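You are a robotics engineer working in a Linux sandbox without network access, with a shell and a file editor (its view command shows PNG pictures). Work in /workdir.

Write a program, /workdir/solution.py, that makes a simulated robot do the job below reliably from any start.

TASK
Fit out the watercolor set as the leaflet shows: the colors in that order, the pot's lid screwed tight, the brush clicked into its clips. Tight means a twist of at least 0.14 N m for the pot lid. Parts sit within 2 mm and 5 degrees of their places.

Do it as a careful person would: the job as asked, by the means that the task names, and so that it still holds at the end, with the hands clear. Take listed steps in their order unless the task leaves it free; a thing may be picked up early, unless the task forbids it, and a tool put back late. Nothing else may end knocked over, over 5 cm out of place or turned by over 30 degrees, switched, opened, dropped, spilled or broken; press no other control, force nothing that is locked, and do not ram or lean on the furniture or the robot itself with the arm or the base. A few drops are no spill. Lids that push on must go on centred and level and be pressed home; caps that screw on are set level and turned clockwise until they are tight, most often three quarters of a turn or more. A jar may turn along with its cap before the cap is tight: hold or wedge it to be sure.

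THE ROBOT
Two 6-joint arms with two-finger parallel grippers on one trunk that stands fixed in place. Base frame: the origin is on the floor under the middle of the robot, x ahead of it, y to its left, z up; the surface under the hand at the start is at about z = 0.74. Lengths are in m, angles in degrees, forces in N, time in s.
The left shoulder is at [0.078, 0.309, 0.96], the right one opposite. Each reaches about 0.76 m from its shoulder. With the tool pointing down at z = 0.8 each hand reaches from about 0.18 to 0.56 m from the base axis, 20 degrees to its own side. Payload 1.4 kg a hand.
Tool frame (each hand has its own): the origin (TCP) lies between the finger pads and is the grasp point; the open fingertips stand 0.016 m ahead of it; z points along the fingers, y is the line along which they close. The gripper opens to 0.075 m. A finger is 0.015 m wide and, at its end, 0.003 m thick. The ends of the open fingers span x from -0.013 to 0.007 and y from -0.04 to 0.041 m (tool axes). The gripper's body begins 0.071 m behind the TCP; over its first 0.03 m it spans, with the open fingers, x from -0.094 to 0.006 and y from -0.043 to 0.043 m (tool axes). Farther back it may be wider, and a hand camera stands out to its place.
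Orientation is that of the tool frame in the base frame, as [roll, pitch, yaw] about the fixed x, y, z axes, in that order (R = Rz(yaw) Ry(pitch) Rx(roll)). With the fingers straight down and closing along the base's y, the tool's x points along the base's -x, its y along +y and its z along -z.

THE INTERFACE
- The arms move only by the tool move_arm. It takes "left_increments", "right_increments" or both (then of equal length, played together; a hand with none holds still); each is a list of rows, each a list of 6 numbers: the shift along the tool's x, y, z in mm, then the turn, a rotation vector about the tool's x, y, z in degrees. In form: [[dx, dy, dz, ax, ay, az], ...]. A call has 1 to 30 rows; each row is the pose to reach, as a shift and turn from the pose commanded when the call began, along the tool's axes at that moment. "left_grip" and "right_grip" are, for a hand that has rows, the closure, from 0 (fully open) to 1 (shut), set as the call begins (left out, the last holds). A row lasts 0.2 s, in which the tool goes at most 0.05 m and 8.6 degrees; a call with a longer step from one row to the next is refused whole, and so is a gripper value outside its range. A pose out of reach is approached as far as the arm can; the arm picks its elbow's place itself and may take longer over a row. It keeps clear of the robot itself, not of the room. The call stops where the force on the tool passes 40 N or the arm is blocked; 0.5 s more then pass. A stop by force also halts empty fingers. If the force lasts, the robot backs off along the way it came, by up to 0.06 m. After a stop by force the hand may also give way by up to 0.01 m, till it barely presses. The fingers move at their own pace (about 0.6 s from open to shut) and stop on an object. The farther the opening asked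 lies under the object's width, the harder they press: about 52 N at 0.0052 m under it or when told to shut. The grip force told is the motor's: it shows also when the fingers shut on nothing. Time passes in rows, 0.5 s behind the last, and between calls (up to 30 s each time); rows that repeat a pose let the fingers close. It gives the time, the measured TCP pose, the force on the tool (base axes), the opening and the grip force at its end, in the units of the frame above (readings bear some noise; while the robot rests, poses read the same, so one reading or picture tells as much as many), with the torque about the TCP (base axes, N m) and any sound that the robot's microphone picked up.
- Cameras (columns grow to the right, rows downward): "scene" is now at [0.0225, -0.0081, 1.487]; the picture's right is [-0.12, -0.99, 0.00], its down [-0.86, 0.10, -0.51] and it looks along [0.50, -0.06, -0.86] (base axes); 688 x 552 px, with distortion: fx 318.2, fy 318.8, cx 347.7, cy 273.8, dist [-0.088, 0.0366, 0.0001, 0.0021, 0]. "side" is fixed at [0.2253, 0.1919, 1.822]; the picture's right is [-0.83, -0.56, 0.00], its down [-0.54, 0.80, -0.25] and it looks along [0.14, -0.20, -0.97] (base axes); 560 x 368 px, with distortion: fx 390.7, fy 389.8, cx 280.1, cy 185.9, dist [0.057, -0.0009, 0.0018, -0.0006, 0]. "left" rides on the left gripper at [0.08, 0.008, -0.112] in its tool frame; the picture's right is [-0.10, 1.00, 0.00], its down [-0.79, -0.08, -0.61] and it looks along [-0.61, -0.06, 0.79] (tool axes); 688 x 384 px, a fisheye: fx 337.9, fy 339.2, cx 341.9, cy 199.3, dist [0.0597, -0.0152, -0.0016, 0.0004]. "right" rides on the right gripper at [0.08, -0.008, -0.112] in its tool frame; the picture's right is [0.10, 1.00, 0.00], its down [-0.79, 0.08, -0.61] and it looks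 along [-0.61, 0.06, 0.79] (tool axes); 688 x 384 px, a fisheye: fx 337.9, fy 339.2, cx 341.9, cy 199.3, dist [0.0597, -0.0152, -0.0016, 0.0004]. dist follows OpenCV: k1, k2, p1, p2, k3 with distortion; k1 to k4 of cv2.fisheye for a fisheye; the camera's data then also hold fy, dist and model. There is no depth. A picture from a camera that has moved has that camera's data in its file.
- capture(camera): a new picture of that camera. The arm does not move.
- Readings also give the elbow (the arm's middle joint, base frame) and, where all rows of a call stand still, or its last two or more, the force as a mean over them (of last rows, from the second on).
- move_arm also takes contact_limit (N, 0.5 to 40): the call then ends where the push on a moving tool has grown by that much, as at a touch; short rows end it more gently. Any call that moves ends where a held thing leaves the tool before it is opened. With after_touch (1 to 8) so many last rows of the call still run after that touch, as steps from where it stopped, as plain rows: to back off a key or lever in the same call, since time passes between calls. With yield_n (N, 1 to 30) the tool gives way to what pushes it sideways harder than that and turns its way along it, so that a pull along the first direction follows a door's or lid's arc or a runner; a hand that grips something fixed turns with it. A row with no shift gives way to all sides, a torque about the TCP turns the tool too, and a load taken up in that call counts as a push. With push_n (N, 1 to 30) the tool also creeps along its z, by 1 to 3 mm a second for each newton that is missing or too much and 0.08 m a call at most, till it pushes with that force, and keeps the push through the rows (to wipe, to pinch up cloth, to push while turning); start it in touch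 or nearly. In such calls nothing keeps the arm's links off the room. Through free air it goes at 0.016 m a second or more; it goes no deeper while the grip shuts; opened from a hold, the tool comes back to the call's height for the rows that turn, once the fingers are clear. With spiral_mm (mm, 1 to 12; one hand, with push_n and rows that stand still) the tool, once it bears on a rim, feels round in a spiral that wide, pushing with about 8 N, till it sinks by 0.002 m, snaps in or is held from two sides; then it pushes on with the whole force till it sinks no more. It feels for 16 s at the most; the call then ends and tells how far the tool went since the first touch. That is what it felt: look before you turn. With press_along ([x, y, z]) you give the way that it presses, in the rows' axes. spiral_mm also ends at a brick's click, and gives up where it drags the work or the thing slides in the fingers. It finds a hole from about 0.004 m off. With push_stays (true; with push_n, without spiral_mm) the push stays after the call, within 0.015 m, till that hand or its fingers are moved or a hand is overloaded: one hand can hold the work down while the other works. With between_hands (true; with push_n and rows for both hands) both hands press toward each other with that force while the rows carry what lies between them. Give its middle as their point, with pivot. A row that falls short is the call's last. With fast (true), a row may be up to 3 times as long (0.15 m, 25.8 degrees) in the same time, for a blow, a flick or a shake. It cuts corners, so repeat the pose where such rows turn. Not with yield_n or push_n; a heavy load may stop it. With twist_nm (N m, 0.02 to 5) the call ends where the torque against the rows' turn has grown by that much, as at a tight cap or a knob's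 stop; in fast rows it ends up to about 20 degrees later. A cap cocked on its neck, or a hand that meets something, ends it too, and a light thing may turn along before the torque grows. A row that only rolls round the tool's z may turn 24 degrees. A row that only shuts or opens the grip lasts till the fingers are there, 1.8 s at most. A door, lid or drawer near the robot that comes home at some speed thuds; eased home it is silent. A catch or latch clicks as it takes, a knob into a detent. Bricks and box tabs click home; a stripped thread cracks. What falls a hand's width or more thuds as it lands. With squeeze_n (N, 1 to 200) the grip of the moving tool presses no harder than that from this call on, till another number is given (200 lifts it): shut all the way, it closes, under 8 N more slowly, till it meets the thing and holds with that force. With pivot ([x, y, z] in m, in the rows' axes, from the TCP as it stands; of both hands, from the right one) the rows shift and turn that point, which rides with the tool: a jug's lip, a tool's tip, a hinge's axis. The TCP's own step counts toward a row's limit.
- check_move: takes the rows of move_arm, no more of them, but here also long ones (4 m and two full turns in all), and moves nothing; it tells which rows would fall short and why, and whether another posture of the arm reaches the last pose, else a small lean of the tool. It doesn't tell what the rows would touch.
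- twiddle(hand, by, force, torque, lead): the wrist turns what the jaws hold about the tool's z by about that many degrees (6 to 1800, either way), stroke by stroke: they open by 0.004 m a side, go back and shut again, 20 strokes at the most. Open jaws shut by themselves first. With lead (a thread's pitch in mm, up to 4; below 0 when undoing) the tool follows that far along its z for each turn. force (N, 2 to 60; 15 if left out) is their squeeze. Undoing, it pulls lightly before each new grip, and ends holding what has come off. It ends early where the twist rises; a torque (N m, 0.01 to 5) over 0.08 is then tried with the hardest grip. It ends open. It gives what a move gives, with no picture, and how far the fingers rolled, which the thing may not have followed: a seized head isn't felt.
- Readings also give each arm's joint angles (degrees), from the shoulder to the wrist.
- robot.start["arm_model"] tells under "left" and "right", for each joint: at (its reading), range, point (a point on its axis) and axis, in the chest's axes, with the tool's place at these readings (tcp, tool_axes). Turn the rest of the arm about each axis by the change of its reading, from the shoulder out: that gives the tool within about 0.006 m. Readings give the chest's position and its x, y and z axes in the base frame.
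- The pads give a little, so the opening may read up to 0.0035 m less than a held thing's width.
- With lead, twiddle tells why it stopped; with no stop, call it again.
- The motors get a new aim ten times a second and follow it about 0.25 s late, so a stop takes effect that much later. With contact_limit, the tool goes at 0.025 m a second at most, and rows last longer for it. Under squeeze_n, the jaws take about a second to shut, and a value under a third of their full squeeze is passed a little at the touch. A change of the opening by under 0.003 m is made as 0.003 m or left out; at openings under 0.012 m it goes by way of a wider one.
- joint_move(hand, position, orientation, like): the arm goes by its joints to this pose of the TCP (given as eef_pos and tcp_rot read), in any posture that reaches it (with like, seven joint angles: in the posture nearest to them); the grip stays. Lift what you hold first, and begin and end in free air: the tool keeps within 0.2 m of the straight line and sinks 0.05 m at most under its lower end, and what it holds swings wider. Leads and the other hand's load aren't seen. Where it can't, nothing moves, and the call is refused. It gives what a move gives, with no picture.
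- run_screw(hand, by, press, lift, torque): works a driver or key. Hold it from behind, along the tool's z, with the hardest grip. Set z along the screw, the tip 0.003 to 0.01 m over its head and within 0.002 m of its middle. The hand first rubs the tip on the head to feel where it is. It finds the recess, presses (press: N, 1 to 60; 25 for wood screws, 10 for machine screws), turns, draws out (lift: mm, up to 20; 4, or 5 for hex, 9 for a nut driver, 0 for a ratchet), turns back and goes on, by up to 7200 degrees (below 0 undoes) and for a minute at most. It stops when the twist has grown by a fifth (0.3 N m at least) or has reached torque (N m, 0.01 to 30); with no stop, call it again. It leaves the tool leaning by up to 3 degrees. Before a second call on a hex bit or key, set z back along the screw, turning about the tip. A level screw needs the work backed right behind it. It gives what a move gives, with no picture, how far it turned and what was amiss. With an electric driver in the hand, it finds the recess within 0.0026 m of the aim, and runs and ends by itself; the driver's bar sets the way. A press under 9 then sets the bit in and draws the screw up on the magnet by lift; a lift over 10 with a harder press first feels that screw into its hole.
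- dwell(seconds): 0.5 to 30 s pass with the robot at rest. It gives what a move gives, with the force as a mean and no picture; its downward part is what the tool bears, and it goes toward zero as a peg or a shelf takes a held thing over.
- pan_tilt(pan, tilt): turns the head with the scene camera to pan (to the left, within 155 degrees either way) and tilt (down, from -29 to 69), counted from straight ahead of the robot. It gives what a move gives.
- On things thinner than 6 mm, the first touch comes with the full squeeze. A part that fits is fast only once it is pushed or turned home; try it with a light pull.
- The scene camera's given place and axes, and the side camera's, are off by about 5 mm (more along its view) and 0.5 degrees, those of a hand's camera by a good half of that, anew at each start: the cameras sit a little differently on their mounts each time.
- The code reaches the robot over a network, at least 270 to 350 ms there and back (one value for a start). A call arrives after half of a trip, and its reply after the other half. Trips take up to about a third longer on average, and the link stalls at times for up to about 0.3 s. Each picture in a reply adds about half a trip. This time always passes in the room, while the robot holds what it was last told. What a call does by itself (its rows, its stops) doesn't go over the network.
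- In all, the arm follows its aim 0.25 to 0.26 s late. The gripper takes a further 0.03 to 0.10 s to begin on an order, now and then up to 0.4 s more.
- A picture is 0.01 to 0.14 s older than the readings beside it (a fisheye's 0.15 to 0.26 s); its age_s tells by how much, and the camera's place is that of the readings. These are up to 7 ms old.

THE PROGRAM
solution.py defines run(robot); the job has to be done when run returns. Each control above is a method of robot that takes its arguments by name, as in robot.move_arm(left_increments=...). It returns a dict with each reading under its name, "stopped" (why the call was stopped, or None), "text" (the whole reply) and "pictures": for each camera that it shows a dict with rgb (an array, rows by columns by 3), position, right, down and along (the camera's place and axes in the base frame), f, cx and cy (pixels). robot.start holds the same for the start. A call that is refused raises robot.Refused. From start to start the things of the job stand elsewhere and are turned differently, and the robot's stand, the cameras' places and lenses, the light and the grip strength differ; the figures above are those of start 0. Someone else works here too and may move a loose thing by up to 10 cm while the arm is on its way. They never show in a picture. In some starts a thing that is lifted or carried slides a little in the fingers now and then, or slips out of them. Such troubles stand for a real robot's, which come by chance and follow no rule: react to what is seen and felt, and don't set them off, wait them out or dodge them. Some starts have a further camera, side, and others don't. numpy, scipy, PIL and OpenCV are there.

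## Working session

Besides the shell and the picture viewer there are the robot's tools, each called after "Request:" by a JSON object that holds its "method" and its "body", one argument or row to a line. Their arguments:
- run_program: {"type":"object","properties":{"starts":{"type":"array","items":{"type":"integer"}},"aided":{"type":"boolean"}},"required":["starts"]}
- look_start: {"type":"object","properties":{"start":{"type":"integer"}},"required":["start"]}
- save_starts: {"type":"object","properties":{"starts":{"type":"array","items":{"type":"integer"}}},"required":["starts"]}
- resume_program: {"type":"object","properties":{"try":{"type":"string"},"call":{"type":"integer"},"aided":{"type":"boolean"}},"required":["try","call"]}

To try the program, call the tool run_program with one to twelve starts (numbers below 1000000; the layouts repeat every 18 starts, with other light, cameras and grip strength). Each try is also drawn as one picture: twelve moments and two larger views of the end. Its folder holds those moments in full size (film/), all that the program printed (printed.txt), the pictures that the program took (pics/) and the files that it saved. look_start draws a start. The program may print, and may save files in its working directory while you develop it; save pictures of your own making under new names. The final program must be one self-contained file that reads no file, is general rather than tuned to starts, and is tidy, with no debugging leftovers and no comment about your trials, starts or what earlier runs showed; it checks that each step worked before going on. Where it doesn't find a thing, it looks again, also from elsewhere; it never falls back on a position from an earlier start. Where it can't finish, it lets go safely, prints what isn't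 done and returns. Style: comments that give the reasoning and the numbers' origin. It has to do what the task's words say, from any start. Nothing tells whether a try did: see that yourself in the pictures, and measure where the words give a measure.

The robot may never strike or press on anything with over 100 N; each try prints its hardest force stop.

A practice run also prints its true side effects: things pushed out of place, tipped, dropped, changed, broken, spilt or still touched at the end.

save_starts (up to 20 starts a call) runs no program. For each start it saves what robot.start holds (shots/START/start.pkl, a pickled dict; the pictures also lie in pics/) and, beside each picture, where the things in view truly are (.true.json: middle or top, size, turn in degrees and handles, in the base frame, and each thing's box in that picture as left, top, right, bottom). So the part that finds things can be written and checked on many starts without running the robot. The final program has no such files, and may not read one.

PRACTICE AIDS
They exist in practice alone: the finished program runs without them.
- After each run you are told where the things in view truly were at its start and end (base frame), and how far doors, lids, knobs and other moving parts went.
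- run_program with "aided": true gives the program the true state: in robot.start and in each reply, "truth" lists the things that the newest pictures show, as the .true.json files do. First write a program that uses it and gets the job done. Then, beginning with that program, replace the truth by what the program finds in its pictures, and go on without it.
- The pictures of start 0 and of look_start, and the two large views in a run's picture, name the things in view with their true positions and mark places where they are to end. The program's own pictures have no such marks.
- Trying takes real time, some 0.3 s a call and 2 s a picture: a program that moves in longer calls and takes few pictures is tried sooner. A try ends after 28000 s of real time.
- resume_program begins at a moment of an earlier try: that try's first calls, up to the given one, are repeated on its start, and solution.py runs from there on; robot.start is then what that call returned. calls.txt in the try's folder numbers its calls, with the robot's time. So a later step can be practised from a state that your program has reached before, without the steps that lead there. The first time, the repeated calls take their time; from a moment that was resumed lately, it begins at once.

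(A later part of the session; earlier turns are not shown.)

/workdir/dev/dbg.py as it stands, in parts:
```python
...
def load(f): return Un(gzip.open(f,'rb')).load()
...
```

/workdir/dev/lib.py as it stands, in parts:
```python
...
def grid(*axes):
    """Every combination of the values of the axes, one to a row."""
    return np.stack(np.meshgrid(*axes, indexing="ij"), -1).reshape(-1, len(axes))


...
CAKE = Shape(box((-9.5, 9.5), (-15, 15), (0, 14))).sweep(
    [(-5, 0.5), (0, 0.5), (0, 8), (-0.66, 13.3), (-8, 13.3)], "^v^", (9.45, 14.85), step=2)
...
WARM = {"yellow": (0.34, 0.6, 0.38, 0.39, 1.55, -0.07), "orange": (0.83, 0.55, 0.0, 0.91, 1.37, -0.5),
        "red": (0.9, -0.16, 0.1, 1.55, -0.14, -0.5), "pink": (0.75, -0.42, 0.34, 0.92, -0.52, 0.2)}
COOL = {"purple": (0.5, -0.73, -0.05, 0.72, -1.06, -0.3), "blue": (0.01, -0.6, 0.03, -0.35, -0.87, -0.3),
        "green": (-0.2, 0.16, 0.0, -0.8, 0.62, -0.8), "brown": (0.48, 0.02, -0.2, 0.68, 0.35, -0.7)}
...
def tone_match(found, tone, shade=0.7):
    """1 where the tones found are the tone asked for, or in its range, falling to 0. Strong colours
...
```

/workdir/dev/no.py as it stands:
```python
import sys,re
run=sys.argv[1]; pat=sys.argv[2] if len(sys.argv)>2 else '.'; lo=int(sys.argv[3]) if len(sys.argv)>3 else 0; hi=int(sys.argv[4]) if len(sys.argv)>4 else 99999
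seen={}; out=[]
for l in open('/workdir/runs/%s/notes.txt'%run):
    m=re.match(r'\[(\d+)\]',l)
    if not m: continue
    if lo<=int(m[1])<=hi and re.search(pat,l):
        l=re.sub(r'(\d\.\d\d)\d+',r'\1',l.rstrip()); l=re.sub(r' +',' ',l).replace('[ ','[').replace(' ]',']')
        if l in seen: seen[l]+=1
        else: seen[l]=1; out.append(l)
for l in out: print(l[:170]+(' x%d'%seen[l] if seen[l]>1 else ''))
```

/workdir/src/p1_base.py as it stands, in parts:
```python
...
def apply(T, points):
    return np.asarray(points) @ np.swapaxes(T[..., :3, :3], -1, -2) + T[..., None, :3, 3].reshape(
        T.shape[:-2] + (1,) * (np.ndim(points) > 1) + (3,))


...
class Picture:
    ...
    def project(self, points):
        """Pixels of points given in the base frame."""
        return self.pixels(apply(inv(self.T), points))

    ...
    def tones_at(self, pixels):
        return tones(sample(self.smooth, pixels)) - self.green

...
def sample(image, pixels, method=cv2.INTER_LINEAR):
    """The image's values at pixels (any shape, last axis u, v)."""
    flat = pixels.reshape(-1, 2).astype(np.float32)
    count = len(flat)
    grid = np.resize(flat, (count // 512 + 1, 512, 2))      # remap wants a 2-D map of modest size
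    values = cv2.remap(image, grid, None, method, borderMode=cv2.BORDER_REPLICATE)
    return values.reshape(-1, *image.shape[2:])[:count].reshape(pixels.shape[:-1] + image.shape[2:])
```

Request:
{"method": "run_program", "body": {
  "starts": [0,1,2,4,6,9,12,13,14,15,16,17],
  "aided": true
}}

```text
start 0: the program ran to its end; ended at 1967 s after 957 calls; force stops 0; side effects: none; picture: runs/023_start0/film.png
truly, at the start (base frame, m): paint set block middle [0.464, -0.128, 0.755], turned 179.0 degrees; pan rack middle [0.49, 0.153, 0.754], turned -90.0 degrees; pan rack middle [0.617, 0.121, 0.751], turned 50.0 degrees; watercolor cake middle [0.437, 0.098, 0.755], turned 174.0 degrees; watercolor cake middle [0.39, 0.318, 0.747], turned -38.0 degrees; watercolor cake middle [0.432, 0.203, 0.755], turned -106.0 degrees; watercolor cake middle [0.293, -0.087, 0.747], turned -145.0 degrees; watercolor cake middle [0.347, 0.232, 0.755], turned 100.0 degrees; watercolor cake middle [0.644, -0.149, 0.747], turned 96.0 degrees; watercolor cake middle [0.431, 0.27, 0.752], turned 12.0 degrees; watercolor cake middle [0.514, 0.317, 0.747], turned 103.0 degrees; water pot middle [0.644, -0.215, 0.763], turned 35.0 degrees; mixing dish middle [0.449, -0.296, 0.757], turned 27.0 degrees; pot lid middle [0.681, -0.304, 0.746], turned 173.0 degrees; travel brush middle [0.375, -0.335, 0.761], turned -90.0 degrees; brush and pot board middle [0.45, -0.345, 0.751], turned -90.0 degrees
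truly, at the end (base frame, m): paint set block middle [0.464, -0.128, 0.755], turned 179.0 degrees; pan rack middle [0.502, -0.112, 0.759], turned -1.0 degrees; pan rack middle [0.501, -0.172, 0.759], turned -1.0 degrees; watercolor cake middle [0.538, -0.173, 0.768], turned 179.0 degrees; watercolor cake middle [0.513, -0.172, 0.768], turned -1.0 degrees; watercolor cake middle [0.488, -0.172, 0.768], turned 179.0 degrees; watercolor cake middle [0.463, -0.171, 0.768], turned 179.0 degrees; watercolor cake middle [0.54, -0.113, 0.768], turned -1.0 degrees; watercolor cake middle [0.515, -0.112, 0.768], turned 178.0 degrees; watercolor cake middle [0.49, -0.112, 0.768], turned -2.0 degrees; watercolor cake middle [0.465, -0.111, 0.768], turned 178.0 degrees; water pot middle [0.397, -0.171, 0.776], turned 31.0 degrees; mixing dish middle [0.399, -0.106, 0.762], turned 143.0 degrees; pot lid middle [0.397, -0.171, 0.795], turned -45.0 degrees; travel brush middle [0.475, -0.064, 0.769], turned 179.0 degrees; yellow t-shirt middle [0.472, -0.623, 0.762], its own corners (two of the hem, then the upper outer ends) [[0.421, -0.63, 0.745], [0.44, -0.621, 0.742], [0.51, -0.68, 0.741], [0.388, -0.545, 0.741]], the middle of its top edge [0.52, -0.579, 0.742], 22% lying open

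start 1: the program ran to its end; ended at 1667 s after 774 calls; force stops 0; side effects: pal pink is still touched; picture: runs/023_start1/film.png
truly, at the start (base frame, m): paint set block middle [0.576, -0.112, 0.755], turned -93.0 degrees; pan rack middle [0.582, 0.155, 0.754], turned -92.0 degrees; pan rack middle [0.733, -0.022, 0.746], turned 118.0 degrees; watercolor cake middle [0.507, 0.132, 0.755], turned -95.0 degrees; watercolor cake middle [0.399, 0.006, 0.747], turned 107.0 degrees; watercolor cake middle [0.509, 0.184, 0.755], turned -89.0 degrees; watercolor cake middle [0.366, -0.245, 0.747], turned 49.0 degrees; watercolor cake middle [0.723, -0.166, 0.747], turned 89.0 degrees; watercolor cake middle [0.531, 0.083, 0.755], turned 83.0 degrees; watercolor cake middle [0.524, 0.24, 0.755], turned -27.0 degrees; watercolor cake middle [0.401, -0.079, 0.747], turned -43.0 degrees; water pot middle [0.428, -0.192, 0.763], turned 63.0 degrees; mixing dish middle [0.538, -0.394, 0.757], turned 83.0 degrees; pot lid middle [0.628, -0.482, 0.746], turned 47.0 degrees; travel brush middle [0.475, -0.335, 0.761], turned -90.0 degrees; brush and pot board middle [0.55, -0.345, 0.751], turned -90.0 degrees
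truly, at the end (base frame, m): paint set block middle [0.562, -0.119, 0.755], turned -94.0 degrees; pan rack middle [0.608, -0.083, 0.759], turned -94.0 degrees; pan rack middle [0.548, -0.08, 0.759], turned -94.0 degrees; watercolor cake middle [0.61, -0.046, 0.768], turned -94.0 degrees; watercolor cake middle [0.608, -0.071, 0.768], turned 86.0 degrees; watercolor cake middle [0.607, -0.095, 0.768], turned -94.0 degrees; watercolor cake middle [0.608, -0.117, 0.792], turned 86.0 degrees; watercolor cake middle [0.723, -0.166, 0.747], turned 89.0 degrees; watercolor cake middle [0.531, 0.083, 0.755], turned 83.0 degrees; watercolor cake middle [0.524, 0.24, 0.755], turned -27.0 degrees; watercolor cake middle [0.401, -0.079, 0.747], turned -43.0 degrees; water pot middle [0.428, -0.192, 0.763], turned 63.0 degrees; mixing dish middle [0.55, -0.389, 0.757], turned 85.0 degrees; pot lid middle [0.628, -0.482, 0.746], turned 47.0 degrees; travel brush middle [0.487, -0.332, 0.761], turned -88.0 degrees; brush and pot board middle [0.562, -0.339, 0.751], turned -88.0 degrees

start 2: the program ran to its end; ended at 1219 s after 638 calls; force stops 0; side effects: none; picture: runs/023_start2/film.png
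truly, at the start (base frame, m): paint set block middle [0.53, -0.095, 0.755], turned -90.0 degrees; pan rack middle [0.526, 0.19, 0.754], turned -109.0 degrees; pan rack middle [0.681, -0.024, 0.746], turned 47.0 degrees; watercolor cake middle [0.514, 0.095, 0.755], turned 49.0 degrees; watercolor cake middle [0.33, -0.054, 0.747], turned -33.0 degrees; watercolor cake middle [0.459, 0.172, 0.755], turned -91.0 degrees; watercolor cake middle [0.399, 0.026, 0.751], turned -143.0 degrees; watercolor cake middle [0.683, -0.17, 0.747], turned 44.0 degrees; watercolor cake middle [0.383, -0.025, 0.747], turned -175.0 degrees; watercolor cake middle [0.462, 0.224, 0.755], turned -94.0 degrees; watercolor cake middle [0.716, 0.113, 0.747], turned -169.0 degrees; water pot middle [0.341, -0.146, 0.763], turned -113.0 degrees; mixing dish middle [0.497, -0.309, 0.757], turned -127.0 degrees; pot lid middle [0.566, -0.389, 0.754], turned 139.0 degrees; travel brush middle [0.415, -0.324, 0.761], turned -101.0 degrees; brush and pot board middle [0.487, -0.349, 0.751], turned -101.0 degrees
truly, at the end (base frame, m): paint set block middle [0.528, -0.096, 0.755], turned -90.0 degrees; pan rack middle [0.512, -0.058, 0.759], turned 90.0 degrees; pan rack middle [0.572, -0.059, 0.759], turned 90.0 degrees; watercolor cake middle [0.572, -0.021, 0.768], turned 90.0 degrees; watercolor cake middle [0.326, -0.02, 0.747], turned -49.0 degrees; watercolor cake middle [0.572, -0.071, 0.768], turned -90.0 degrees; watercolor cake middle [0.572, -0.097, 0.768], turned 90.0 degrees; watercolor cake middle [0.513, -0.02, 0.768], turned 90.0 degrees; watercolor cake middle [0.513, -0.045, 0.768], turned -90.0 degrees; watercolor cake middle [0.512, -0.071, 0.768], turned 89.0 degrees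; watercolor cake middle [0.711, 0.117, 0.747], turned -169.0 degrees; water pot middle [0.341, -0.146, 0.763], turned -113.0 degrees; mixing dish middle [0.497, -0.309, 0.757], turned -127.0 degrees; pot lid middle [0.566, -0.389, 0.754], turned 139.0 degrees; travel brush middle [0.415, -0.324, 0.761], turned -101.0 degrees; leaflet middle [0.863, -0.051, 0.873], turned -91.0 degrees

start 4: the program ran to its end; ended at 1931 s after 911 calls; force stops 0; side effects: none; picture: runs/023_start4/film.png
truly, at the start (base frame, m): paint set block middle [0.405, -0.085, 0.755], turned 83.0 degrees; pan rack middle [0.438, 0.161, 0.754], turned -89.0 degrees; pan rack middle [0.485, 0.288, 0.752], turned -13.0 degrees; watercolor cake middle [0.364, 0.134, 0.755], turned -92.0 degrees; watercolor cake middle [0.382, 0.079, 0.755], turned 27.0 degrees; watercolor cake middle [0.364, 0.186, 0.755], turned -86.0 degrees; watercolor cake middle [0.274, 0.105, 0.755], turned 167.0 degrees; watercolor cake middle [0.523, 0.081, 0.755], turned 170.0 degrees; watercolor cake middle [0.504, 0.18, 0.755], turned -31.0 degrees; watercolor cake middle [0.377, 0.26, 0.755], turned -157.0 degrees; watercolor cake middle [0.571, 0.014, 0.747], turned -174.0 degrees; water pot middle [0.558, -0.26, 0.758], turned 95.0 degrees; mixing dish middle [0.378, -0.319, 0.757], turned 116.0 degrees; pot lid middle [0.237, -0.316, 0.746], turned -109.0 degrees; travel brush middle [0.325, -0.335, 0.761], turned -90.0 degrees; pan board middle [0.398, 0.16, 0.744], turned -89.0 degrees
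truly, at the end (base frame, m): paint set block middle [0.404, -0.084, 0.755], turned 83.0 degrees; pan rack middle [0.415, -0.124, 0.759], turned -97.0 degrees; pan rack middle [0.355, -0.116, 0.759], turned -97.0 degrees; watercolor cake middle [0.35, -0.153, 0.768], turned -97.0 degrees; watercolor cake middle [0.353, -0.128, 0.768], turned 82.0 degrees; watercolor cake middle [0.357, -0.104, 0.768], turned -97.0 degrees; watercolor cake middle [0.36, -0.079, 0.768], turned -98.0 degrees; watercolor cake middle [0.41, -0.161, 0.768], turned 83.0 degrees; watercolor cake middle [0.413, -0.136, 0.768], turned -97.0 degrees; watercolor cake middle [0.417, -0.112, 0.768], turned 83.0 degrees; watercolor cake middle [0.42, -0.086, 0.768], turned -99.0 degrees; water pot middle [0.39, -0.04, 0.776], turned -155.0 degrees; mixing dish middle [0.378, -0.319, 0.757], turned 116.0 degrees; pot lid middle [0.364, -0.015, 0.775], turned -154.0 degrees; travel brush middle [0.325, -0.335, 0.761], turned -90.0 degrees; pan board middle [0.398, 0.161, 0.744], turned -90.0 degrees

start 6: the program ran to its end; ended at 1687 s after 867 calls; force stops 0; side effects: none; picture: runs/023_start6/film.png
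truly, at the start (base frame, m): paint set block middle [0.516, -0.053, 0.755], turned -6.0 degrees; pan rack middle [0.493, 0.198, 0.754], turned -91.0 degrees; pan rack middle [0.561, 0.318, 0.753], turned 15.0 degrees; watercolor cake middle [0.418, 0.15, 0.755], turned 24.0 degrees; watercolor cake middle [0.574, 0.122, 0.755], turned 141.0 degrees; watercolor cake middle [0.419, 0.225, 0.755], turned -88.0 degrees; watercolor cake middle [0.594, 0.194, 0.753], turned -150.0 degrees; watercolor cake middle [0.314, -0.023, 0.747], turned 165.0 degrees; watercolor cake middle [0.621, 0.069, 0.747], turned -91.0 degrees; watercolor cake middle [0.465, 0.317, 0.751], turned -93.0 degrees; watercolor cake middle [0.482, 0.067, 0.749], turned -97.0 degrees; water pot middle [0.271, -0.151, 0.763], turned 152.0 degrees; mixing dish middle [0.466, -0.31, 0.757], turned -83.0 degrees; pot lid middle [0.64, -0.256, 0.746], turned -126.0 degrees; travel brush middle [0.353, -0.288, 0.761], turned -88.0 degrees; brush and pot board middle [0.429, -0.296, 0.751], turned -88.0 degrees
truly, at the end (base frame, m): paint set block middle [0.517, -0.052, 0.755], turned -7.0 degrees; pan rack middle [0.478, -0.064, 0.759], turned -7.0 degrees; pan rack middle [0.484, -0.005, 0.759], turned -7.0 degrees; watercolor cake middle [0.447, -0.001, 0.768], turned -7.0 degrees; watercolor cake middle [0.579, 0.129, 0.755], turned 139.0 degrees; watercolor cake middle [0.496, -0.006, 0.768], turned -6.0 degrees; watercolor cake middle [0.521, -0.009, 0.768], turned -6.0 degrees; watercolor cake middle [0.44, -0.059, 0.768], turned 173.0 degrees; watercolor cake middle [0.465, -0.062, 0.768], turned 173.0 degrees; watercolor cake middle [0.49, -0.066, 0.768], turned 173.0 degrees; watercolor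 cake middle [0.515, -0.069, 0.768], turned 172.0 degrees; water pot middle [0.588, -0.016, 0.776], turned -31.0 degrees; mixing dish middle [0.58, -0.08, 0.762], turned -74.0 degrees; pot lid middle [0.588, -0.016, 0.795], turned -8.0 degrees; travel brush middle [0.498, -0.114, 0.769], turned -7.0 degrees; yellow t-shirt middle [0.472, -0.573, 0.762], its own corners (two of the hem, then the upper outer ends) [[0.421, -0.58, 0.745], [0.44, -0.571, 0.742], [0.51, -0.63, 0.741], [0.388, -0.495, 0.741]], the middle of its top edge [0.52, -0.529, 0.742], 22% lying open

start 9: the program ran to its end; ended at 1712 s after 851 calls; force stops 0; side effects: pal brush is still touched; picture: runs/023_start9/film.png
truly, at the start (base frame, m): paint set block middle [0.555, -0.007, 0.755], turned -175.0 degrees; pan rack middle [0.544, 0.268, 0.754], turned -90.0 degrees; pan rack middle [0.339, 0.215, 0.751], turned 81.0 degrees; watercolor cake middle [0.466, 0.227, 0.755], turned -93.0 degrees; watercolor cake middle [0.378, 0.03, 0.747], turned -16.0 degrees; watercolor cake middle [0.458, 0.301, 0.755], turned -114.0 degrees; watercolor cake middle [0.583, 0.354, 0.755], turned 40.0 degrees; watercolor cake middle [0.328, 0.0, 0.747], turned -32.0 degrees; watercolor cake middle [0.683, 0.122, 0.747], turned 105.0 degrees; watercolor cake middle [0.474, 0.356, 0.755], turned 35.0 degrees; watercolor cake middle [0.681, 0.197, 0.747], turned 167.0 degrees; water pot middle [0.599, -0.43, 0.758], turned -178.0 degrees; mixing dish middle [0.49, -0.298, 0.757], turned -101.0 degrees; pot lid middle [0.344, -0.134, 0.746], turned -159.0 degrees; travel brush middle [0.451, -0.23, 0.761], turned -103.0 degrees; pan board middle [0.5, 0.253, 0.744], turned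 -90.0 degrees
truly, at the end (base frame, m): paint set block middle [0.554, -0.006, 0.755], turned -175.0 degrees; pan rack middle [0.596, -0.047, 0.759], turned -175.0 degrees; pan rack middle [0.591, 0.013, 0.759], turned 5.0 degrees; watercolor cake middle [0.633, -0.044, 0.768], turned -175.0 degrees; watercolor cake middle [0.416, 0.002, 0.747], turned 36.0 degrees; watercolor cake middle [0.583, -0.048, 0.768], turned 6.0 degrees; watercolor cake middle [0.558, -0.051, 0.768], turned 6.0 degrees; watercolor cake middle [0.628, 0.016, 0.768], turned 5.0 degrees; watercolor cake middle [0.603, 0.014, 0.768], turned 4.0 degrees; watercolor cake middle [0.578, 0.012, 0.768], turned 5.0 degrees; watercolor cake middle [0.554, 0.01, 0.768], turned -175.0 degrees; water pot middle [0.493, -0.056, 0.776], turned 139.0 degrees; mixing dish middle [0.486, 0.008, 0.762], turned 127.0 degrees; pot lid middle [0.493, -0.056, 0.795], turned 87.0 degrees; travel brush middle [0.558, 0.058, 0.769], turned -175.0 degrees; pan board middle [0.5, 0.253, 0.744], turned -90.0 degrees

start 12: the program ran to its end; ended at 1006 s after 478 calls; force stops 0; side effects: none; picture: runs/023_start12/film.png
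truly, at the start (base frame, m): paint set block middle [0.508, -0.08, 0.755], turned 9.0 degrees; pan rack middle [0.53, 0.154, 0.754], turned -89.0 degrees; pan rack middle [0.615, 0.133, 0.754], turned -178.0 degrees; watercolor cake middle [0.456, 0.127, 0.755], turned -92.0 degrees; watercolor cake middle [0.363, 0.196, 0.755], turned 84.0 degrees; watercolor cake middle [0.456, 0.179, 0.755], turned -86.0 degrees; watercolor cake middle [0.703, 0.076, 0.747], turned -70.0 degrees; watercolor cake middle [0.7, -0.032, 0.747], turned -169.0 degrees; watercolor cake middle [0.361, -0.025, 0.747], turned -17.0 degrees; watercolor cake middle [0.44, 0.28, 0.749], turned -95.0 degrees; watercolor cake middle [0.567, 0.272, 0.752], turned -179.0 degrees; water pot middle [0.412, -0.22, 0.763], turned 107.0 degrees; mixing dish middle [0.528, -0.33, 0.757], turned 12.0 degrees; pot lid middle [0.592, -0.251, 0.754], turned 69.0 degrees; travel brush middle [0.425, -0.335, 0.761], turned -90.0 degrees; pan board middle [0.49, 0.153, 0.744], turned -89.0 degrees
truly, at the end (base frame, m): paint set block middle [0.508, -0.08, 0.755], turned 9.0 degrees; pan rack middle [0.473, -0.102, 0.759], turned 9.0 degrees; pan rack middle [0.464, -0.042, 0.759], turned -171.0 degrees; watercolor cake middle [0.427, -0.047, 0.768], turned 9.0 degrees; watercolor cake middle [0.452, -0.044, 0.768], turned -172.0 degrees; watercolor cake middle [0.476, -0.04, 0.768], turned 9.0 degrees; watercolor cake middle [0.501, -0.036, 0.768], turned -171.0 degrees; watercolor cake middle [0.701, -0.029, 0.747], turned -169.0 degrees; watercolor cake middle [0.361, -0.025, 0.747], turned -17.0 degrees; watercolor cake middle [0.44, 0.28, 0.749], turned -95.0 degrees; watercolor cake middle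 [0.567, 0.272, 0.752], turned -179.0 degrees; water pot middle [0.412, -0.22, 0.763], turned 107.0 degrees; mixing dish middle [0.528, -0.33, 0.757], turned 12.0 degrees; pot lid middle [0.592, -0.251, 0.754], turned 69.0 degrees; travel brush middle [0.425, -0.335, 0.761], turned -90.0 degrees; leaflet middle [0.836, -0.097, 0.873], turned -89.0 degrees

start 13: the program ran to its end; ended at 988 s after 499 calls; force stops 0; side effects: none; picture: runs/023_start13/film.png
truly, at the start (base frame, m): paint set block middle [0.574, 0.015, 0.755], turned -90.0 degrees; pan rack middle [0.578, 0.258, 0.754], turned 94.0 degrees; pan rack middle [0.728, 0.03, 0.746], turned 86.0 degrees; watercolor cake middle [0.516, 0.227, 0.755], turned -93.0 degrees; watercolor cake middle [0.418, 0.381, 0.747], turned 147.0 degrees; watercolor cake middle [0.516, 0.279, 0.755], turned -87.0 degrees; watercolor cake middle [0.374, 0.32, 0.747], turned -143.0 degrees; watercolor cake middle [0.453, 0.158, 0.755], turned -109.0 degrees; watercolor cake middle [0.432, 0.307, 0.755], turned 114.0 degrees; watercolor cake middle [0.555, 0.379, 0.751], turned -176.0 degrees; watercolor cake middle [0.605, 0.361, 0.755], turned 122.0 degrees; water pot middle [0.71, -0.263, 0.763], turned -35.0 degrees; mixing dish middle [0.518, -0.239, 0.757], turned 93.0 degrees; pot lid middle [0.425, -0.082, 0.746], turned -165.0 degrees; travel brush middle [0.475, -0.235, 0.761], turned -90.0 degrees; brush and pot board middle [0.55, -0.245, 0.751], turned -90.0 degrees
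truly, at the end (base frame, m): paint set block middle [0.575, 0.014, 0.755], turned -90.0 degrees; pan rack middle [0.558, 0.052, 0.759], turned 90.0 degrees; pan rack middle [0.619, 0.052, 0.759], turned 90.0 degrees; watercolor cake middle [0.619, 0.09, 0.768], turned -90.0 degrees; watercolor cake middle [0.394, -0.002, 0.747], turned -144.0 degrees; watercolor cake middle [0.619, 0.04, 0.768], turned -90.0 degrees; watercolor cake middle [0.623, 0.015, 0.771], turned -89.0 degrees; watercolor cake middle [0.453, 0.158, 0.755], turned -109.0 degrees; watercolor cake middle [0.432, 0.307, 0.755], turned 114.0 degrees; watercolor cake middle [0.555, 0.379, 0.751], turned -176.0 degrees; watercolor cake middle [0.605, 0.361, 0.755], turned 122.0 degrees; water pot middle [0.71, -0.263, 0.763], turned -35.0 degrees; mixing dish middle [0.518, -0.239, 0.757], turned 93.0 degrees; pot lid middle [0.425, -0.082, 0.746], turned -165.0 degrees; travel brush middle [0.475, -0.235, 0.761], turned -90.0 degrees; pan board middle [0.55, 0.253, 0.744], turned -90.0 degrees

start 14: the program ran to its end; ended at 845 s after 386 calls; force stops 0; side effects: pal lid is still touched; picture: runs/023_start14/film.png
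truly, at the start (base frame, m): paint set block middle [0.448, -0.058, 0.755], turned -85.0 degrees; pan rack middle [0.443, 0.194, 0.754], turned -88.0 degrees; pan rack middle [0.594, -0.005, 0.746], turned 89.0 degrees; watercolor cake middle [0.393, 0.171, 0.755], turned 79.0 degrees; watercolor cake middle [0.514, 0.31, 0.754], turned 4.0 degrees; watercolor cake middle [0.368, 0.218, 0.755], turned -85.0 degrees; watercolor cake middle [0.228, 0.189, 0.747], turned -38.0 degrees; watercolor cake middle [0.237, -0.157, 0.747], turned -69.0 degrees; watercolor cake middle [0.28, 0.219, 0.755], turned 22.0 degrees; watercolor cake middle [0.39, 0.29, 0.755], turned 149.0 degrees; watercolor cake middle [0.511, 0.19, 0.755], turned 1.0 degrees; water pot middle [0.668, -0.288, 0.763], turned -67.0 degrees; mixing dish middle [0.363, -0.284, 0.757], turned 167.0 degrees; pot lid middle [0.572, -0.237, 0.746], turned -71.0 degrees; travel brush middle [0.311, -0.319, 0.761], turned -77.0 degrees; brush and pot board middle [0.387, -0.312, 0.751], turned -77.0 degrees
truly, at the end (base frame, m): paint set block middle [0.448, -0.058, 0.755], turned -85.0 degrees; pan rack middle [0.428, -0.022, 0.759], turned -85.0 degrees; pan rack middle [0.594, -0.005, 0.746], turned 89.0 degrees; watercolor cake middle [0.393, 0.171, 0.755], turned 79.0 degrees; watercolor cake middle [0.514, 0.31, 0.754], turned 4.0 degrees; watercolor cake middle [0.368, 0.218, 0.755], turned -85.0 degrees; watercolor cake middle [0.228, 0.189, 0.747], turned -38.0 degrees; watercolor cake middle [0.424, 0.015, 0.768], turned 95.0 degrees; watercolor cake middle [0.427, -0.009, 0.768], turned -85.0 degrees; watercolor cake middle [0.429, -0.034, 0.768], turned 95.0 degrees; watercolor cake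 middle [0.431, -0.059, 0.768], turned -84.0 degrees; water pot middle [0.352, 0.024, 1.131], turned -174.0 degrees; mixing dish middle [0.363, -0.284, 0.757], turned 167.0 degrees; pot lid middle [0.357, 0.008, 1.122], turned -6.0 degrees; travel brush middle [0.311, -0.319, 0.761], turned -77.0 degrees; pan board middle [0.403, 0.193, 0.744], turned -88.0 degrees

start 15: the program ran to its end; ended at 471 s after 225 calls; force stops 0; side effects: none; picture: runs/023_start15/film.png
truly, at the start (base frame, m): paint set block middle [0.47, -0.106, 0.755], turned -91.0 degrees; pan rack middle [0.473, 0.185, 0.754], turned -90.0 degrees; pan rack middle [0.642, -0.026, 0.746], turned 30.0 degrees; watercolor cake middle [0.406, 0.098, 0.755], turned 11.0 degrees; watercolor cake middle [0.669, 0.13, 0.747], turned 72.0 degrees; watercolor cake middle [0.415, 0.175, 0.755], turned -86.0 degrees; watercolor cake middle [0.5, 0.104, 0.755], turned 82.0 degrees; watercolor cake middle [0.292, -0.106, 0.747], turned 109.0 degrees; watercolor cake middle [0.302, 0.235, 0.752], turned 101.0 degrees; watercolor cake middle [0.407, 0.27, 0.752], turned -17.0 degrees; watercolor cake middle [0.328, 0.024, 0.747], turned 81.0 degrees; water pot middle [0.557, -0.267, 0.767], turned -39.0 degrees; mixing dish middle [0.465, -0.341, 0.757], turned 85.0 degrees; pot lid middle [0.537, -0.43, 0.754], turned 174.0 degrees; travel brush middle [0.366, -0.363, 0.761], turned -81.0 degrees; pan board middle [0.45, 0.15, 0.744], turned -89.0 degrees
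truly, at the end (base frame, m): paint set block middle [0.47, -0.105, 0.755], turned -91.0 degrees; pan rack middle [0.455, -0.067, 0.759], turned -91.0 degrees; pan rack middle [0.514, -0.068, 0.759], turned 89.0 degrees; watercolor cake middle [0.515, -0.031, 0.77], turned 93.0 degrees; watercolor cake middle [0.667, 0.114, 0.747], turned 94.0 degrees; watercolor cake middle [0.415, 0.175, 0.755], turned -86.0 degrees; watercolor cake middle [0.5, 0.104, 0.755], turned 82.0 degrees; watercolor cake middle [0.292, -0.106, 0.747], turned 109.0 degrees; watercolor cake middle [0.303, 0.236, 0.752], turned 100.0 degrees; watercolor cake middle [0.407, 0.27, 0.752], turned -15.0 degrees; watercolor cake middle [0.328, 0.024, 0.747], turned 81.0 degrees; water pot middle [0.557, -0.267, 0.767], turned -39.0 degrees; mixing dish middle [0.465, -0.341, 0.757], turned 85.0 degrees; pot lid middle [0.537, -0.43, 0.754], turned 174.0 degrees; travel brush middle [0.366, -0.363, 0.761], turned -81.0 degrees; pan board middle [0.45, 0.15, 0.744], turned -89.0 degrees

start 16: the program ran to its end; ended at 1084 s after 517 calls; force stops 0; side effects: pal brown is still touched; picture: runs/023_start16/film.png
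truly, at the start (base frame, m): paint set block middle [0.5, -0.163, 0.755], turned -88.0 degrees; pan rack middle [0.489, 0.099, 0.754], turned -88.0 degrees; pan rack middle [0.644, 0.022, 0.746], turned 85.0 degrees; watercolor cake middle [0.416, 0.07, 0.755], turned -91.0 degrees; watercolor cake middle [0.347, 0.001, 0.755], turned 50.0 degrees; watercolor cake middle [0.436, 0.123, 0.755], turned 157.0 degrees; watercolor cake middle [0.292, -0.18, 0.747], turned 173.0 degrees; watercolor cake middle [0.331, -0.053, 0.747], turned 79.0 degrees; watercolor cake middle [0.558, 0.205, 0.755], turned 112.0 degrees; watercolor cake middle [0.474, 0.205, 0.755], turned 125.0 degrees; watercolor cake middle [0.446, 0.262, 0.747], turned -168.0 degrees; water pot middle [0.618, -0.339, 0.758], turned 97.0 degrees; mixing dish middle [0.478, -0.443, 0.757], turned 55.0 degrees; pot lid middle [0.283, -0.393, 0.746], turned -40.0 degrees; travel brush middle [0.382, -0.398, 0.761], turned -91.0 degrees; brush and pot board middle [0.458, -0.408, 0.751], turned -91.0 degrees
truly, at the end (base frame, m): paint set block middle [0.498, -0.165, 0.755], turned -88.0 degrees; pan rack middle [0.48, -0.128, 0.759], turned -88.0 degrees; pan rack middle [0.54, -0.126, 0.759], turned -88.0 degrees; watercolor cake middle [0.539, -0.089, 0.768], turned 92.0 degrees; watercolor cake middle [0.54, -0.113, 0.768], turned -89.0 degrees; watercolor cake middle [0.54, -0.138, 0.768], turned -88.0 degrees; watercolor cake middle [0.541, -0.164, 0.768], turned 92.0 degrees; watercolor cake middle [0.479, -0.091, 0.768], turned 92.0 degrees; watercolor cake middle [0.48, -0.116, 0.768], turned 91.0 degrees; watercolor cake middle [0.48, -0.141, 0.768], turned 92.0 degrees; watercolor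 cake middle [0.487, -0.16, 0.791], turned -87.0 degrees; water pot middle [0.618, -0.339, 0.758], turned 97.0 degrees; mixing dish middle [0.478, -0.443, 0.757], turned 55.0 degrees; pot lid middle [0.283, -0.393, 0.746], turned -40.0 degrees; travel brush middle [0.382, -0.398, 0.761], turned -91.0 degrees; brush and pot board middle [0.458, -0.408, 0.751], turned -91.0 degrees

start 17: the program ran to its end; ended at 1677 s after 816 calls; force stops 0; side effects: none; picture: runs/023_start17/film.png
truly, at the start (base frame, m): paint set block middle [0.409, -0.101, 0.755], turned 15.0 degrees; pan rack middle [0.44, 0.153, 0.754], turned -90.0 degrees; pan rack middle [0.558, 0.163, 0.752], turned -4.0 degrees; watercolor cake middle [0.366, 0.127, 0.755], turned -93.0 degrees; watercolor cake middle [0.53, 0.252, 0.755], turned -177.0 degrees; watercolor cake middle [0.366, 0.179, 0.755], turned -87.0 degrees; watercolor cake middle [0.525, 0.093, 0.755], turned -50.0 degrees; watercolor cake middle [0.228, -0.05, 0.747], turned 20.0 degrees; watercolor cake middle [0.247, 0.126, 0.747], turned 177.0 degrees; watercolor cake middle [0.416, 0.278, 0.747], turned 74.0 degrees; watercolor cake middle [0.309, 0.305, 0.747], turned -129.0 degrees; water pot middle [0.607, -0.221, 0.763], turned 94.0 degrees; mixing dish middle [0.409, -0.318, 0.757], turned 41.0 degrees; pot lid middle [0.554, -0.443, 0.746], turned 150.0 degrees; travel brush middle [0.303, -0.36, 0.761], turned -80.0 degrees; pan board middle [0.4, 0.153, 0.744], turned -90.0 degrees
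truly, at the end (base frame, m): paint set block middle [0.408, -0.1, 0.755], turned 15.0 degrees; pan rack middle [0.376, -0.125, 0.759], turned -165.0 degrees; pan rack middle [0.361, -0.067, 0.759], turned 15.0 degrees; watercolor cake middle [0.324, -0.076, 0.768], turned -166.0 degrees; watercolor cake middle [0.349, -0.07, 0.768], turned -165.0 degrees; watercolor cake middle [0.373, -0.063, 0.768], turned 15.0 degrees; watercolor cake middle [0.397, -0.057, 0.768], turned 14.0 degrees; watercolor cake middle [0.339, -0.134, 0.768], turned 15.0 degrees; watercolor cake middle [0.363, -0.127, 0.768], turned -165.0 degrees; watercolor cake middle [0.388, -0.121, 0.768], turned 15.0 degrees; watercolor cake middle [0.412, -0.115, 0.768], turned -165.0 degrees; water pot middle [0.461, -0.041, 0.776], turned 26.0 degrees; mixing dish middle [0.477, -0.102, 0.762], turned 117.0 degrees; pot lid middle [0.461, -0.041, 0.795], turned -80.0 degrees; travel brush middle [0.415, -0.164, 0.769], turned 15.0 degrees; brush and pot board middle [0.379, -0.356, 0.751], turned -80.0 degrees
```

```bash
cd /workdir/dev; for s in 0 1 2 4 6 9 12 13 14 15 16 17; do echo "== $s"; python no.py 023_start$s 'TROUBLE|CRASH|CAPPED|END|UNDONE|Error|stopped' | cut -c1-110 | sed 's/TROUBLE //' | awk '{k=$0; sub(/^\[[0-9]+\] /,"",k); if(k==p){n++} else {if(NR>1)print l (n?" (x" n+1 ")":""); l=$0; p=k; n=0}} END{print l}'; done
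```

```text
== 0
[182] the fingers don't get hold of the yellow cake
[416] the fingers don't get hold of the brown cake
[442] the pot lies otherwise than was thought
[654] the closed pot isn't where it was (x7)
[957] UNDONE ["the purple cake isn't in its place", "the blue cake isn't in its place", "the green cake isn't 
[957] END real 3189
== 1
[99] the rack lies otherwise than was thought
[119] the block doesn't show where it was
[144] the fingers don't get hold of the rack
[167] the block doesn't show where it was
[215] the rack doesn't go in (x2)
[307] the rack lies otherwise than was thought
[316] row 1 steps farther than a row can; nothing moved
[320] the rack lies otherwise than was thought
[482] the red cake doesn't go in (x4)
[730] the pink cake doesn't go in (x2)
[774] CAPPED
[774] END real 2821
== 2
[200] the fingers don't get hold of the orange cake (x5)
[248] the orange cake isn't where it was
[269] the fingers don't get hold of the orange cake (x3)
[459] the green cake doesn't sit in the fingers
[508] the fingers don't get hold of the green cake
[562] the fingers don't get hold of the brown cake (x4)
[638] CAPPED
[638] END real 1776
== 4
[138] the yellow cake isn't where it was (x5)
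[480] the fingers don't get hold of the pot
[493] the pot doesn't sit in the fingers
[560] the lid doesn't go on the pot (x6)
[868] the lid lies otherwise than was thought
[911] the lid isn't where it was
[911] CAPPED
[911] END real 3325
== 6
[156] the fingers don't get hold of the orange cake (x12)
[326] the pink cake isn't where it was (x2)
[867] UNDONE ["the orange cake isn't in its place", "the pink cake isn't in its place", "the brown cake isn't 
[867] END real 2929
== 9
[219] the yellow cake doesn't go in
[258] the fingers don't get hold of the orange cake (x10)
[421] the red cake doesn't sit in the fingers
[526] the fingers don't get hold of the blue cake (x2)
[851] right stopped: stopped in row 4 (right hand): the arm was blocked; the commanded pose is now the measure
[851] the arm was stopped
[851] CAPPED
[851] END real 2725
== 12
[110] left stopped: stopped in row 4 (left hand): the held thing left the tool; the commanded pose is now the 
[110] the arm was stopped
[237] the pink cake lies otherwise than was thought
[299] the pink cake doesn't go in
[331] the purple cake isn't where it was (x2)
[374] the fingers don't get hold of the purple cake
[378] the purple cake lies otherwise than was thought
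[382] the purple cake isn't where it was (x8)
[478] CAPPED
[478] END real 1589
== 13
[141] the rack lies otherwise than was thought (x2)
[250] the orange cake doesn't sit in the fingers (x3)
[305] the fingers don't get hold of the orange cake
[316] the orange cake doesn't sit in the fingers (x3)
[373] the fingers don't get hold of the orange cake
[384] the orange cake doesn't sit in the fingers (x2)
[419] the fingers don't get hold of the orange cake
[499] the fingers don't get hold of the pink cake
[499] the pink cake is out of reach
[499] CAPPED
[499] END real 1461
== 14
[80] the rack is out of reach x12
[134] the blue cake isn't where it was
[360] the closed pot doesn't sit in the fingers (x2)
[386] CAPPED
[386] END real 1423
== 15
[153] the block doesn't show where it was
[181] the yellow cake is out of reach x10
[197] the fingers don't get hold of the orange cake (x3)
[225] the orange cake isn't where it was
[225] CAPPED
[225] END real 846
== 16
[148] the yellow cake isn't where it was (x2)
[254] the fingers don't get hold of the red cake
[258] the red cake lies otherwise than was thought
[271] the fingers don't get hold of the red cake
[275] the red cake lies otherwise than was thought
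[311] the red cake doesn't go in
[342] the red cake is out of reach x6
[453] the green cake doesn't go in
[517] the brown cake doesn't sit in the fingers
[517] CAPPED
[517] END real 1701
== 17
[313] the blue cake doesn't go in
[464] the brown cake doesn't go in
[500] the pot isn't where it was
[624] the closed pot doesn't sit in the fingers (x3)
[816] UNDONE ["the yellow cake isn't in its place"]
[816] END real 2983
```

```bash
cd /workdir/dev; python no.py 023_start6 . 148 170 | cut -c1-200; python no.py 023_start13 . 238 252 | cut -c1-200;  python no.py 023_start2 . 555 575 | cut -c1-200; cat ov.py; cat x9.py
```

```text
[149] inspect orange cake merit 0.80 0.81 [0. -1.1 1.9 -0. -0. 0.3] foot 748.9
[150] settle [0.6 0.5 1.3]
[152] closed 28.8 of 30 [-1.3 1. -0.7 -0.2 -0. 0.4]
[153] in hand 0.31 0.72 [0.2 0.1 0.2 0. 0.3 -0.1]
[156] TROUBLE the fingers don't get hold of the orange cake
[156] PLAN orange cake left w 30 lean 24 24 cost 2.4 last
[160] inspect orange cake merit 0.81 0.82 [-0.5 -1.7 -0.1 -0. -0. -0.5] foot 748.8
[161] settle [1.4 0. 3.1]
[162] settle [2.8 -1.2 1.5]
[163] settle [-0.9 2.9 -1.4]
[164] settle [0.9 -0.9 -0.4]
[166] closed 28.8 of 30 [-1.6 0.2 0.7 0.1 -0.2 -0.1]
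[167] in hand 0.30 0.72 [-0.3 -0. -0. -0.1 0.6 0.1]
[170] TROUBLE the fingers don't get hold of the orange cake
[170] PLAN orange cake left w 30 lean 24 24 cost 2.3 last
[238] in hand 0.70 0.79 [-0.5 0.3 -0.9 0.1 -0.1 0.2]
[238] bite off 4.5 [-0.6 -1.3 -4.5]
[241] settle [-0.7 0.1 -1.7]
[242] settle [-0.7 -0.5 -2.5]
[243] settle [1.4 0.8 1.3]
[244] settle [-1.5 -0.7 -0.3]
[246] closed 17.6 of 19 [1.1 0.6 -1.1 -0.2 0.1 0.4]
[247] in hand 0.73 0.77 [0.2 0.3 0.7 0.1 0.3 0.1]
[247] bite off -1.2 [-0.7 -1.4 1.2]
[248] insert (1, -1) 1 [inf 3.8 inf 3.]
[250] in hand 0.30 0.71 [0.2 0. 0.1 0.4 -0.2 0.1]
[250] TROUBLE the orange cake doesn't sit in the fingers
[252] in hand 0.33 0.73 [-0.4 -0.1 0.5 0.2 0.1 0.2]
[555] settle [4.4 -1.2 8.7]
[556] settle [2.1 -0.2 2.6]
[557] settle [3.3 -2.2 5.1]
[559] closed 0.0 of 30 [-9.7 -4.1 -1. 0.8 -1.1 -0.6]
[562] TROUBLE the fingers don't get hold of the brown cake
[562] PLAN brown cake left w 30 lean 52 52 cost 8.6 [390. -25. 740.]
[566] inspect brown cake merit 0.72 0.71 [-3.3 -0.9 -0.4 -0. 0. 1.8] foot 740.9
[567] settle [3.1 -1.5 7.1]
[568] settle [0.8 -1.3 1.5]
[570] closed 29.0 of 30 [0.2 -1.1 -0.1 -0.1 0.1 0.]
[571] in hand 0.53 0.61 [-3.7 0.2 0.1 0.1 -0.1 -0.2]
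[571] bite off 3.0 [-2.5 -0.7 -3.]
[574] settle [4.5 -1.2 4.9]
[575] settle [3. -0.1 4.7]
import sys,cv2,glob,numpy as np
sys.path.insert(0,'/workdir/dev')
from dbg import *
# ov.py run cols scale [x0,y0,x1,y1 (in picture px) | full] n...
d=glob.glob('/workdir/runs/'+sys.argv[1]+'*')[0]; cols=int(sys.argv[2]); sc=float(sys.argv[3]); crop=None; ims=[]; bare=False
for n in sys.argv[4:]:
    if ',' in n: crop=list(map(int,n.split(','))); continue
    if n=='full': crop=None; continue
    if n=='bare': bare=True; continue
    if '_start' in n: d=glob.glob('/workdir/runs/'+n)[0]; continue
    for f in sorted(glob.glob(d+'/raw/%04d_*'%int(n))):
        p,items,_=load(f); im=draw(p,[] if bare else items,sc)[:,:,::-1].copy()
        if crop: im=im[int(crop[1]*sc):int(crop[3]*sc),int(crop[0]*sc):int(crop[2]*sc)].copy()
        cv2.putText(im,f.split('/')[-1][:-4],(4,18),0,.6,(0,0,255),2); ims.append(im)
H=max(i.shape[0] for i in ims);W=max(i.shape[1] for i in ims)
ims=[cv2.copyMakeBorder(i,0,H-i.shape[0],0,W-i.shape[1],0) for i in ims]
while len(ims)%cols: ims.append(ims[0]*0)
cv2.imwrite('/workdir/tmp/a.png',np.vstack([np.hstack(ims[i:i+cols]) for i in range(0,len(ims),cols)]))
"""zoom on a part with its fit: x9.py run calls"""
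from dbg import *
import glob,sys
ims=[]; run=None; K=7
for a in sys.argv[1:]:
    if '_start' in a: run=a; continue
    if a[0]=='k': K=float(a[1:]); continue
    for f in sorted(glob.glob('../runs/%s/raw/%04d_*'%(run,int(a)))):
        p,items,_=load(f)
        if not items or items[0][0] is BLOCK: continue
        c=p.project(apply(items[0][1],items[0][0].solids[0].corners.mean(0)))*K; im=cv2.copyMakeBorder(draw(p,items,K),300,300,300,300,0)
        x,y=np.round(c).astype(int)+300; im=im[y-190:y+190,x-270:x+270,::-1].copy(); cv2.putText(im,f.split('/')[-1][:-4],(4,18),0,.6,(0,0,255),2); ims.append(im)
while len(ims)%3: ims.append(ims[0]*0)
cv2.imwrite('../tmp/a.png',np.vstack([np.hstack(ims[i:i+3]) for i in range(0,len(ims),3)]))
```

```bash
cd /workdir/dev; python x9.py 023_start6 153 023_start13 247 250 023_start9 $(python no.py 023_start9 'in hand' 250 260 | head -1 | tr -d '[]' | cut -d' ' -f1) 023_start2 $(python no.py 023_start2 'in hand' 190 200 | head -1 | tr -d '[]' | cut -d' ' -f1) 459; cat > xp.py <<'E'
"""tones of held / inspected parts: xp.py run calls"""
from dbg import *
import glob,sys
np.set_printoptions(precision=2)
for a in sys.argv[1:]:
    if '_start' in a: run=a; continue
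    for f in sorted(glob.glob('../runs/%s/raw/%04d_*'%(run,int(a)))):
        p,items,_=load(f)
        if not items or items[0][0] is not CAKE: continue
        T=items[0][1]; pts=apply(T,grid([-.005,0,.005],[-.01,0,.01],[.0133]))
        t=p.tones_at(p.project(pts)); rgb=sample(p.smooth,p.project(pts))
        print(run,f[-14:],np.median(t,0),np.median(rgb,0),'green',p.green,{k:round(float(tone_match(np.median(t,0),v,2.)),2) for k,v in {**WARM,**COOL}.items()})
E
python xp.py 023_start6 149 153 023_start13 247 250 023_start2 459; grep -n -A12 'def tones' ../src/p1_base.py
```

```text
023_start6 0149_aside.pkl [ 0.85  0.65 -0.68] [120.74  59.77  25.54] green [-0.18  0.14  4.78] {'yellow': 0.06, 'orange': 0.95, 'red': 0.0, 'pink': 0.0, 'purple': 0.0, 'blue': 0.0, 'green': 0.0, 'brown': 0.01}
023_start6 /0149_over.pkl [ 0.83  0.53 -0.6 ] [123.31  63.21  30.5 ] green [-0.18  0.14  4.78] {'yellow': 0.07, 'orange': 0.95, 'red': 0.0, 'pink': 0.0, 'purple': 0.0, 'blue': 0.0, 'green': 0.0, 'brown': 0.1}
023_start6 /0153_held.pkl [ 0.7   0.25 -0.77] [87.93 49.91 31.46] green [-0.18  0.14  4.78] {'yellow': 0.07, 'orange': 0.41, 'red': 0.07, 'pink': 0.0, 'purple': 0.0, 'blue': 0.0, 'green': 0.0, 'brown': 0.83}
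023_start13 /0247_held.pkl [ 0.91  0.67 -1.7 ] [45.4  18.29  4.99] green [-0.09  0.21  4.66] {'yellow': 0.06, 'orange': 0.7, 'red': 0.0, 'pink': 0.0, 'purple': 0.0, 'blue': 0.0, 'green': 0.0, 'brown': 0.01}
023_start13 /0250_held.pkl [ 0.66  0.19 -0.72] [83.17 45.25 28.16] green [-0.09  0.21  4.66] {'yellow': 0.05, 'orange': 0.28, 'red': 0.1, 'pink': 0.01, 'purple': 0.0, 'blue': 0.0, 'green': 0.0, 'brown': 0.83}
023_start2 /0459_held.pkl [ 0.03  0.39 -1.48] [24.71 25.81 11.59] green [-0.06  0.26  4.61] {'yellow': 0.22, 'orange': 0.01, 'red': 0.0, 'pink': 0.0, 'purple': 0.0, 'blue': 0.0, 'green': 0.16, 'brown': 0.0}
220:    def tones_at(self, pixels):
221-        return tones(sample(self.smooth, pixels)) - self.green
222-
223-    @cached_property
224-    def grain(self):
225-        """Edge strength (0 to 1) times the cosine and sine of twice its direction, for each pixel."""
226-        light = np.log(cv2.GaussianBlur(self.smooth, (0, 0), 0.8) + 15)
227-        gx, gy = (cv2.Sobel(light, cv2.CV_32F, dx, 1 - dx) / 8 for dx in (1, 0))
228-        xx, yy, xy = (gx * gx).sum(2), (gy * gy).sum(2), (gx * gy).sum(2)
229-        return np.dstack([xx - yy, 2 * xy]) / (xx + yy + 0.05 ** 2)[..., None]
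230-
231-    def cover(self, points, mask, grow=0):
232-        """Marks the convex hull of points (camera's frame) in a mask."""
--
240:def tones(rgb):
241-    """Log red over green, log green over blue and log lightness. Shadows hardly change the first two."""
242-    light = np.log(np.maximum(rgb, 0) + 3.0)
243-    return np.stack([light[..., 0] - light[..., 1], light[..., 1] - light[..., 2], light.mean(-1)], -1)
244-
245-
246-def sample(image, pixels, method=cv2.INTER_LINEAR):
247-    """The image's values at pixels (any shape, last axis u, v)."""
248-    flat = pixels.reshape(-1, 2).astype(np.float32)
249-    count = len(flat)
250-    grid = np.resize(flat, (count // 512 + 1, 512, 2))      # remap wants a 2-D map of modest size
251-    values = cv2.remap(image, grid, None, method, borderMode=cv2.BORDER_REPLICATE)
252-    return values.reshape(-1, *image.shape[2:])[:count].reshape(pixels.shape[:-1] + image.shape[2:])
```

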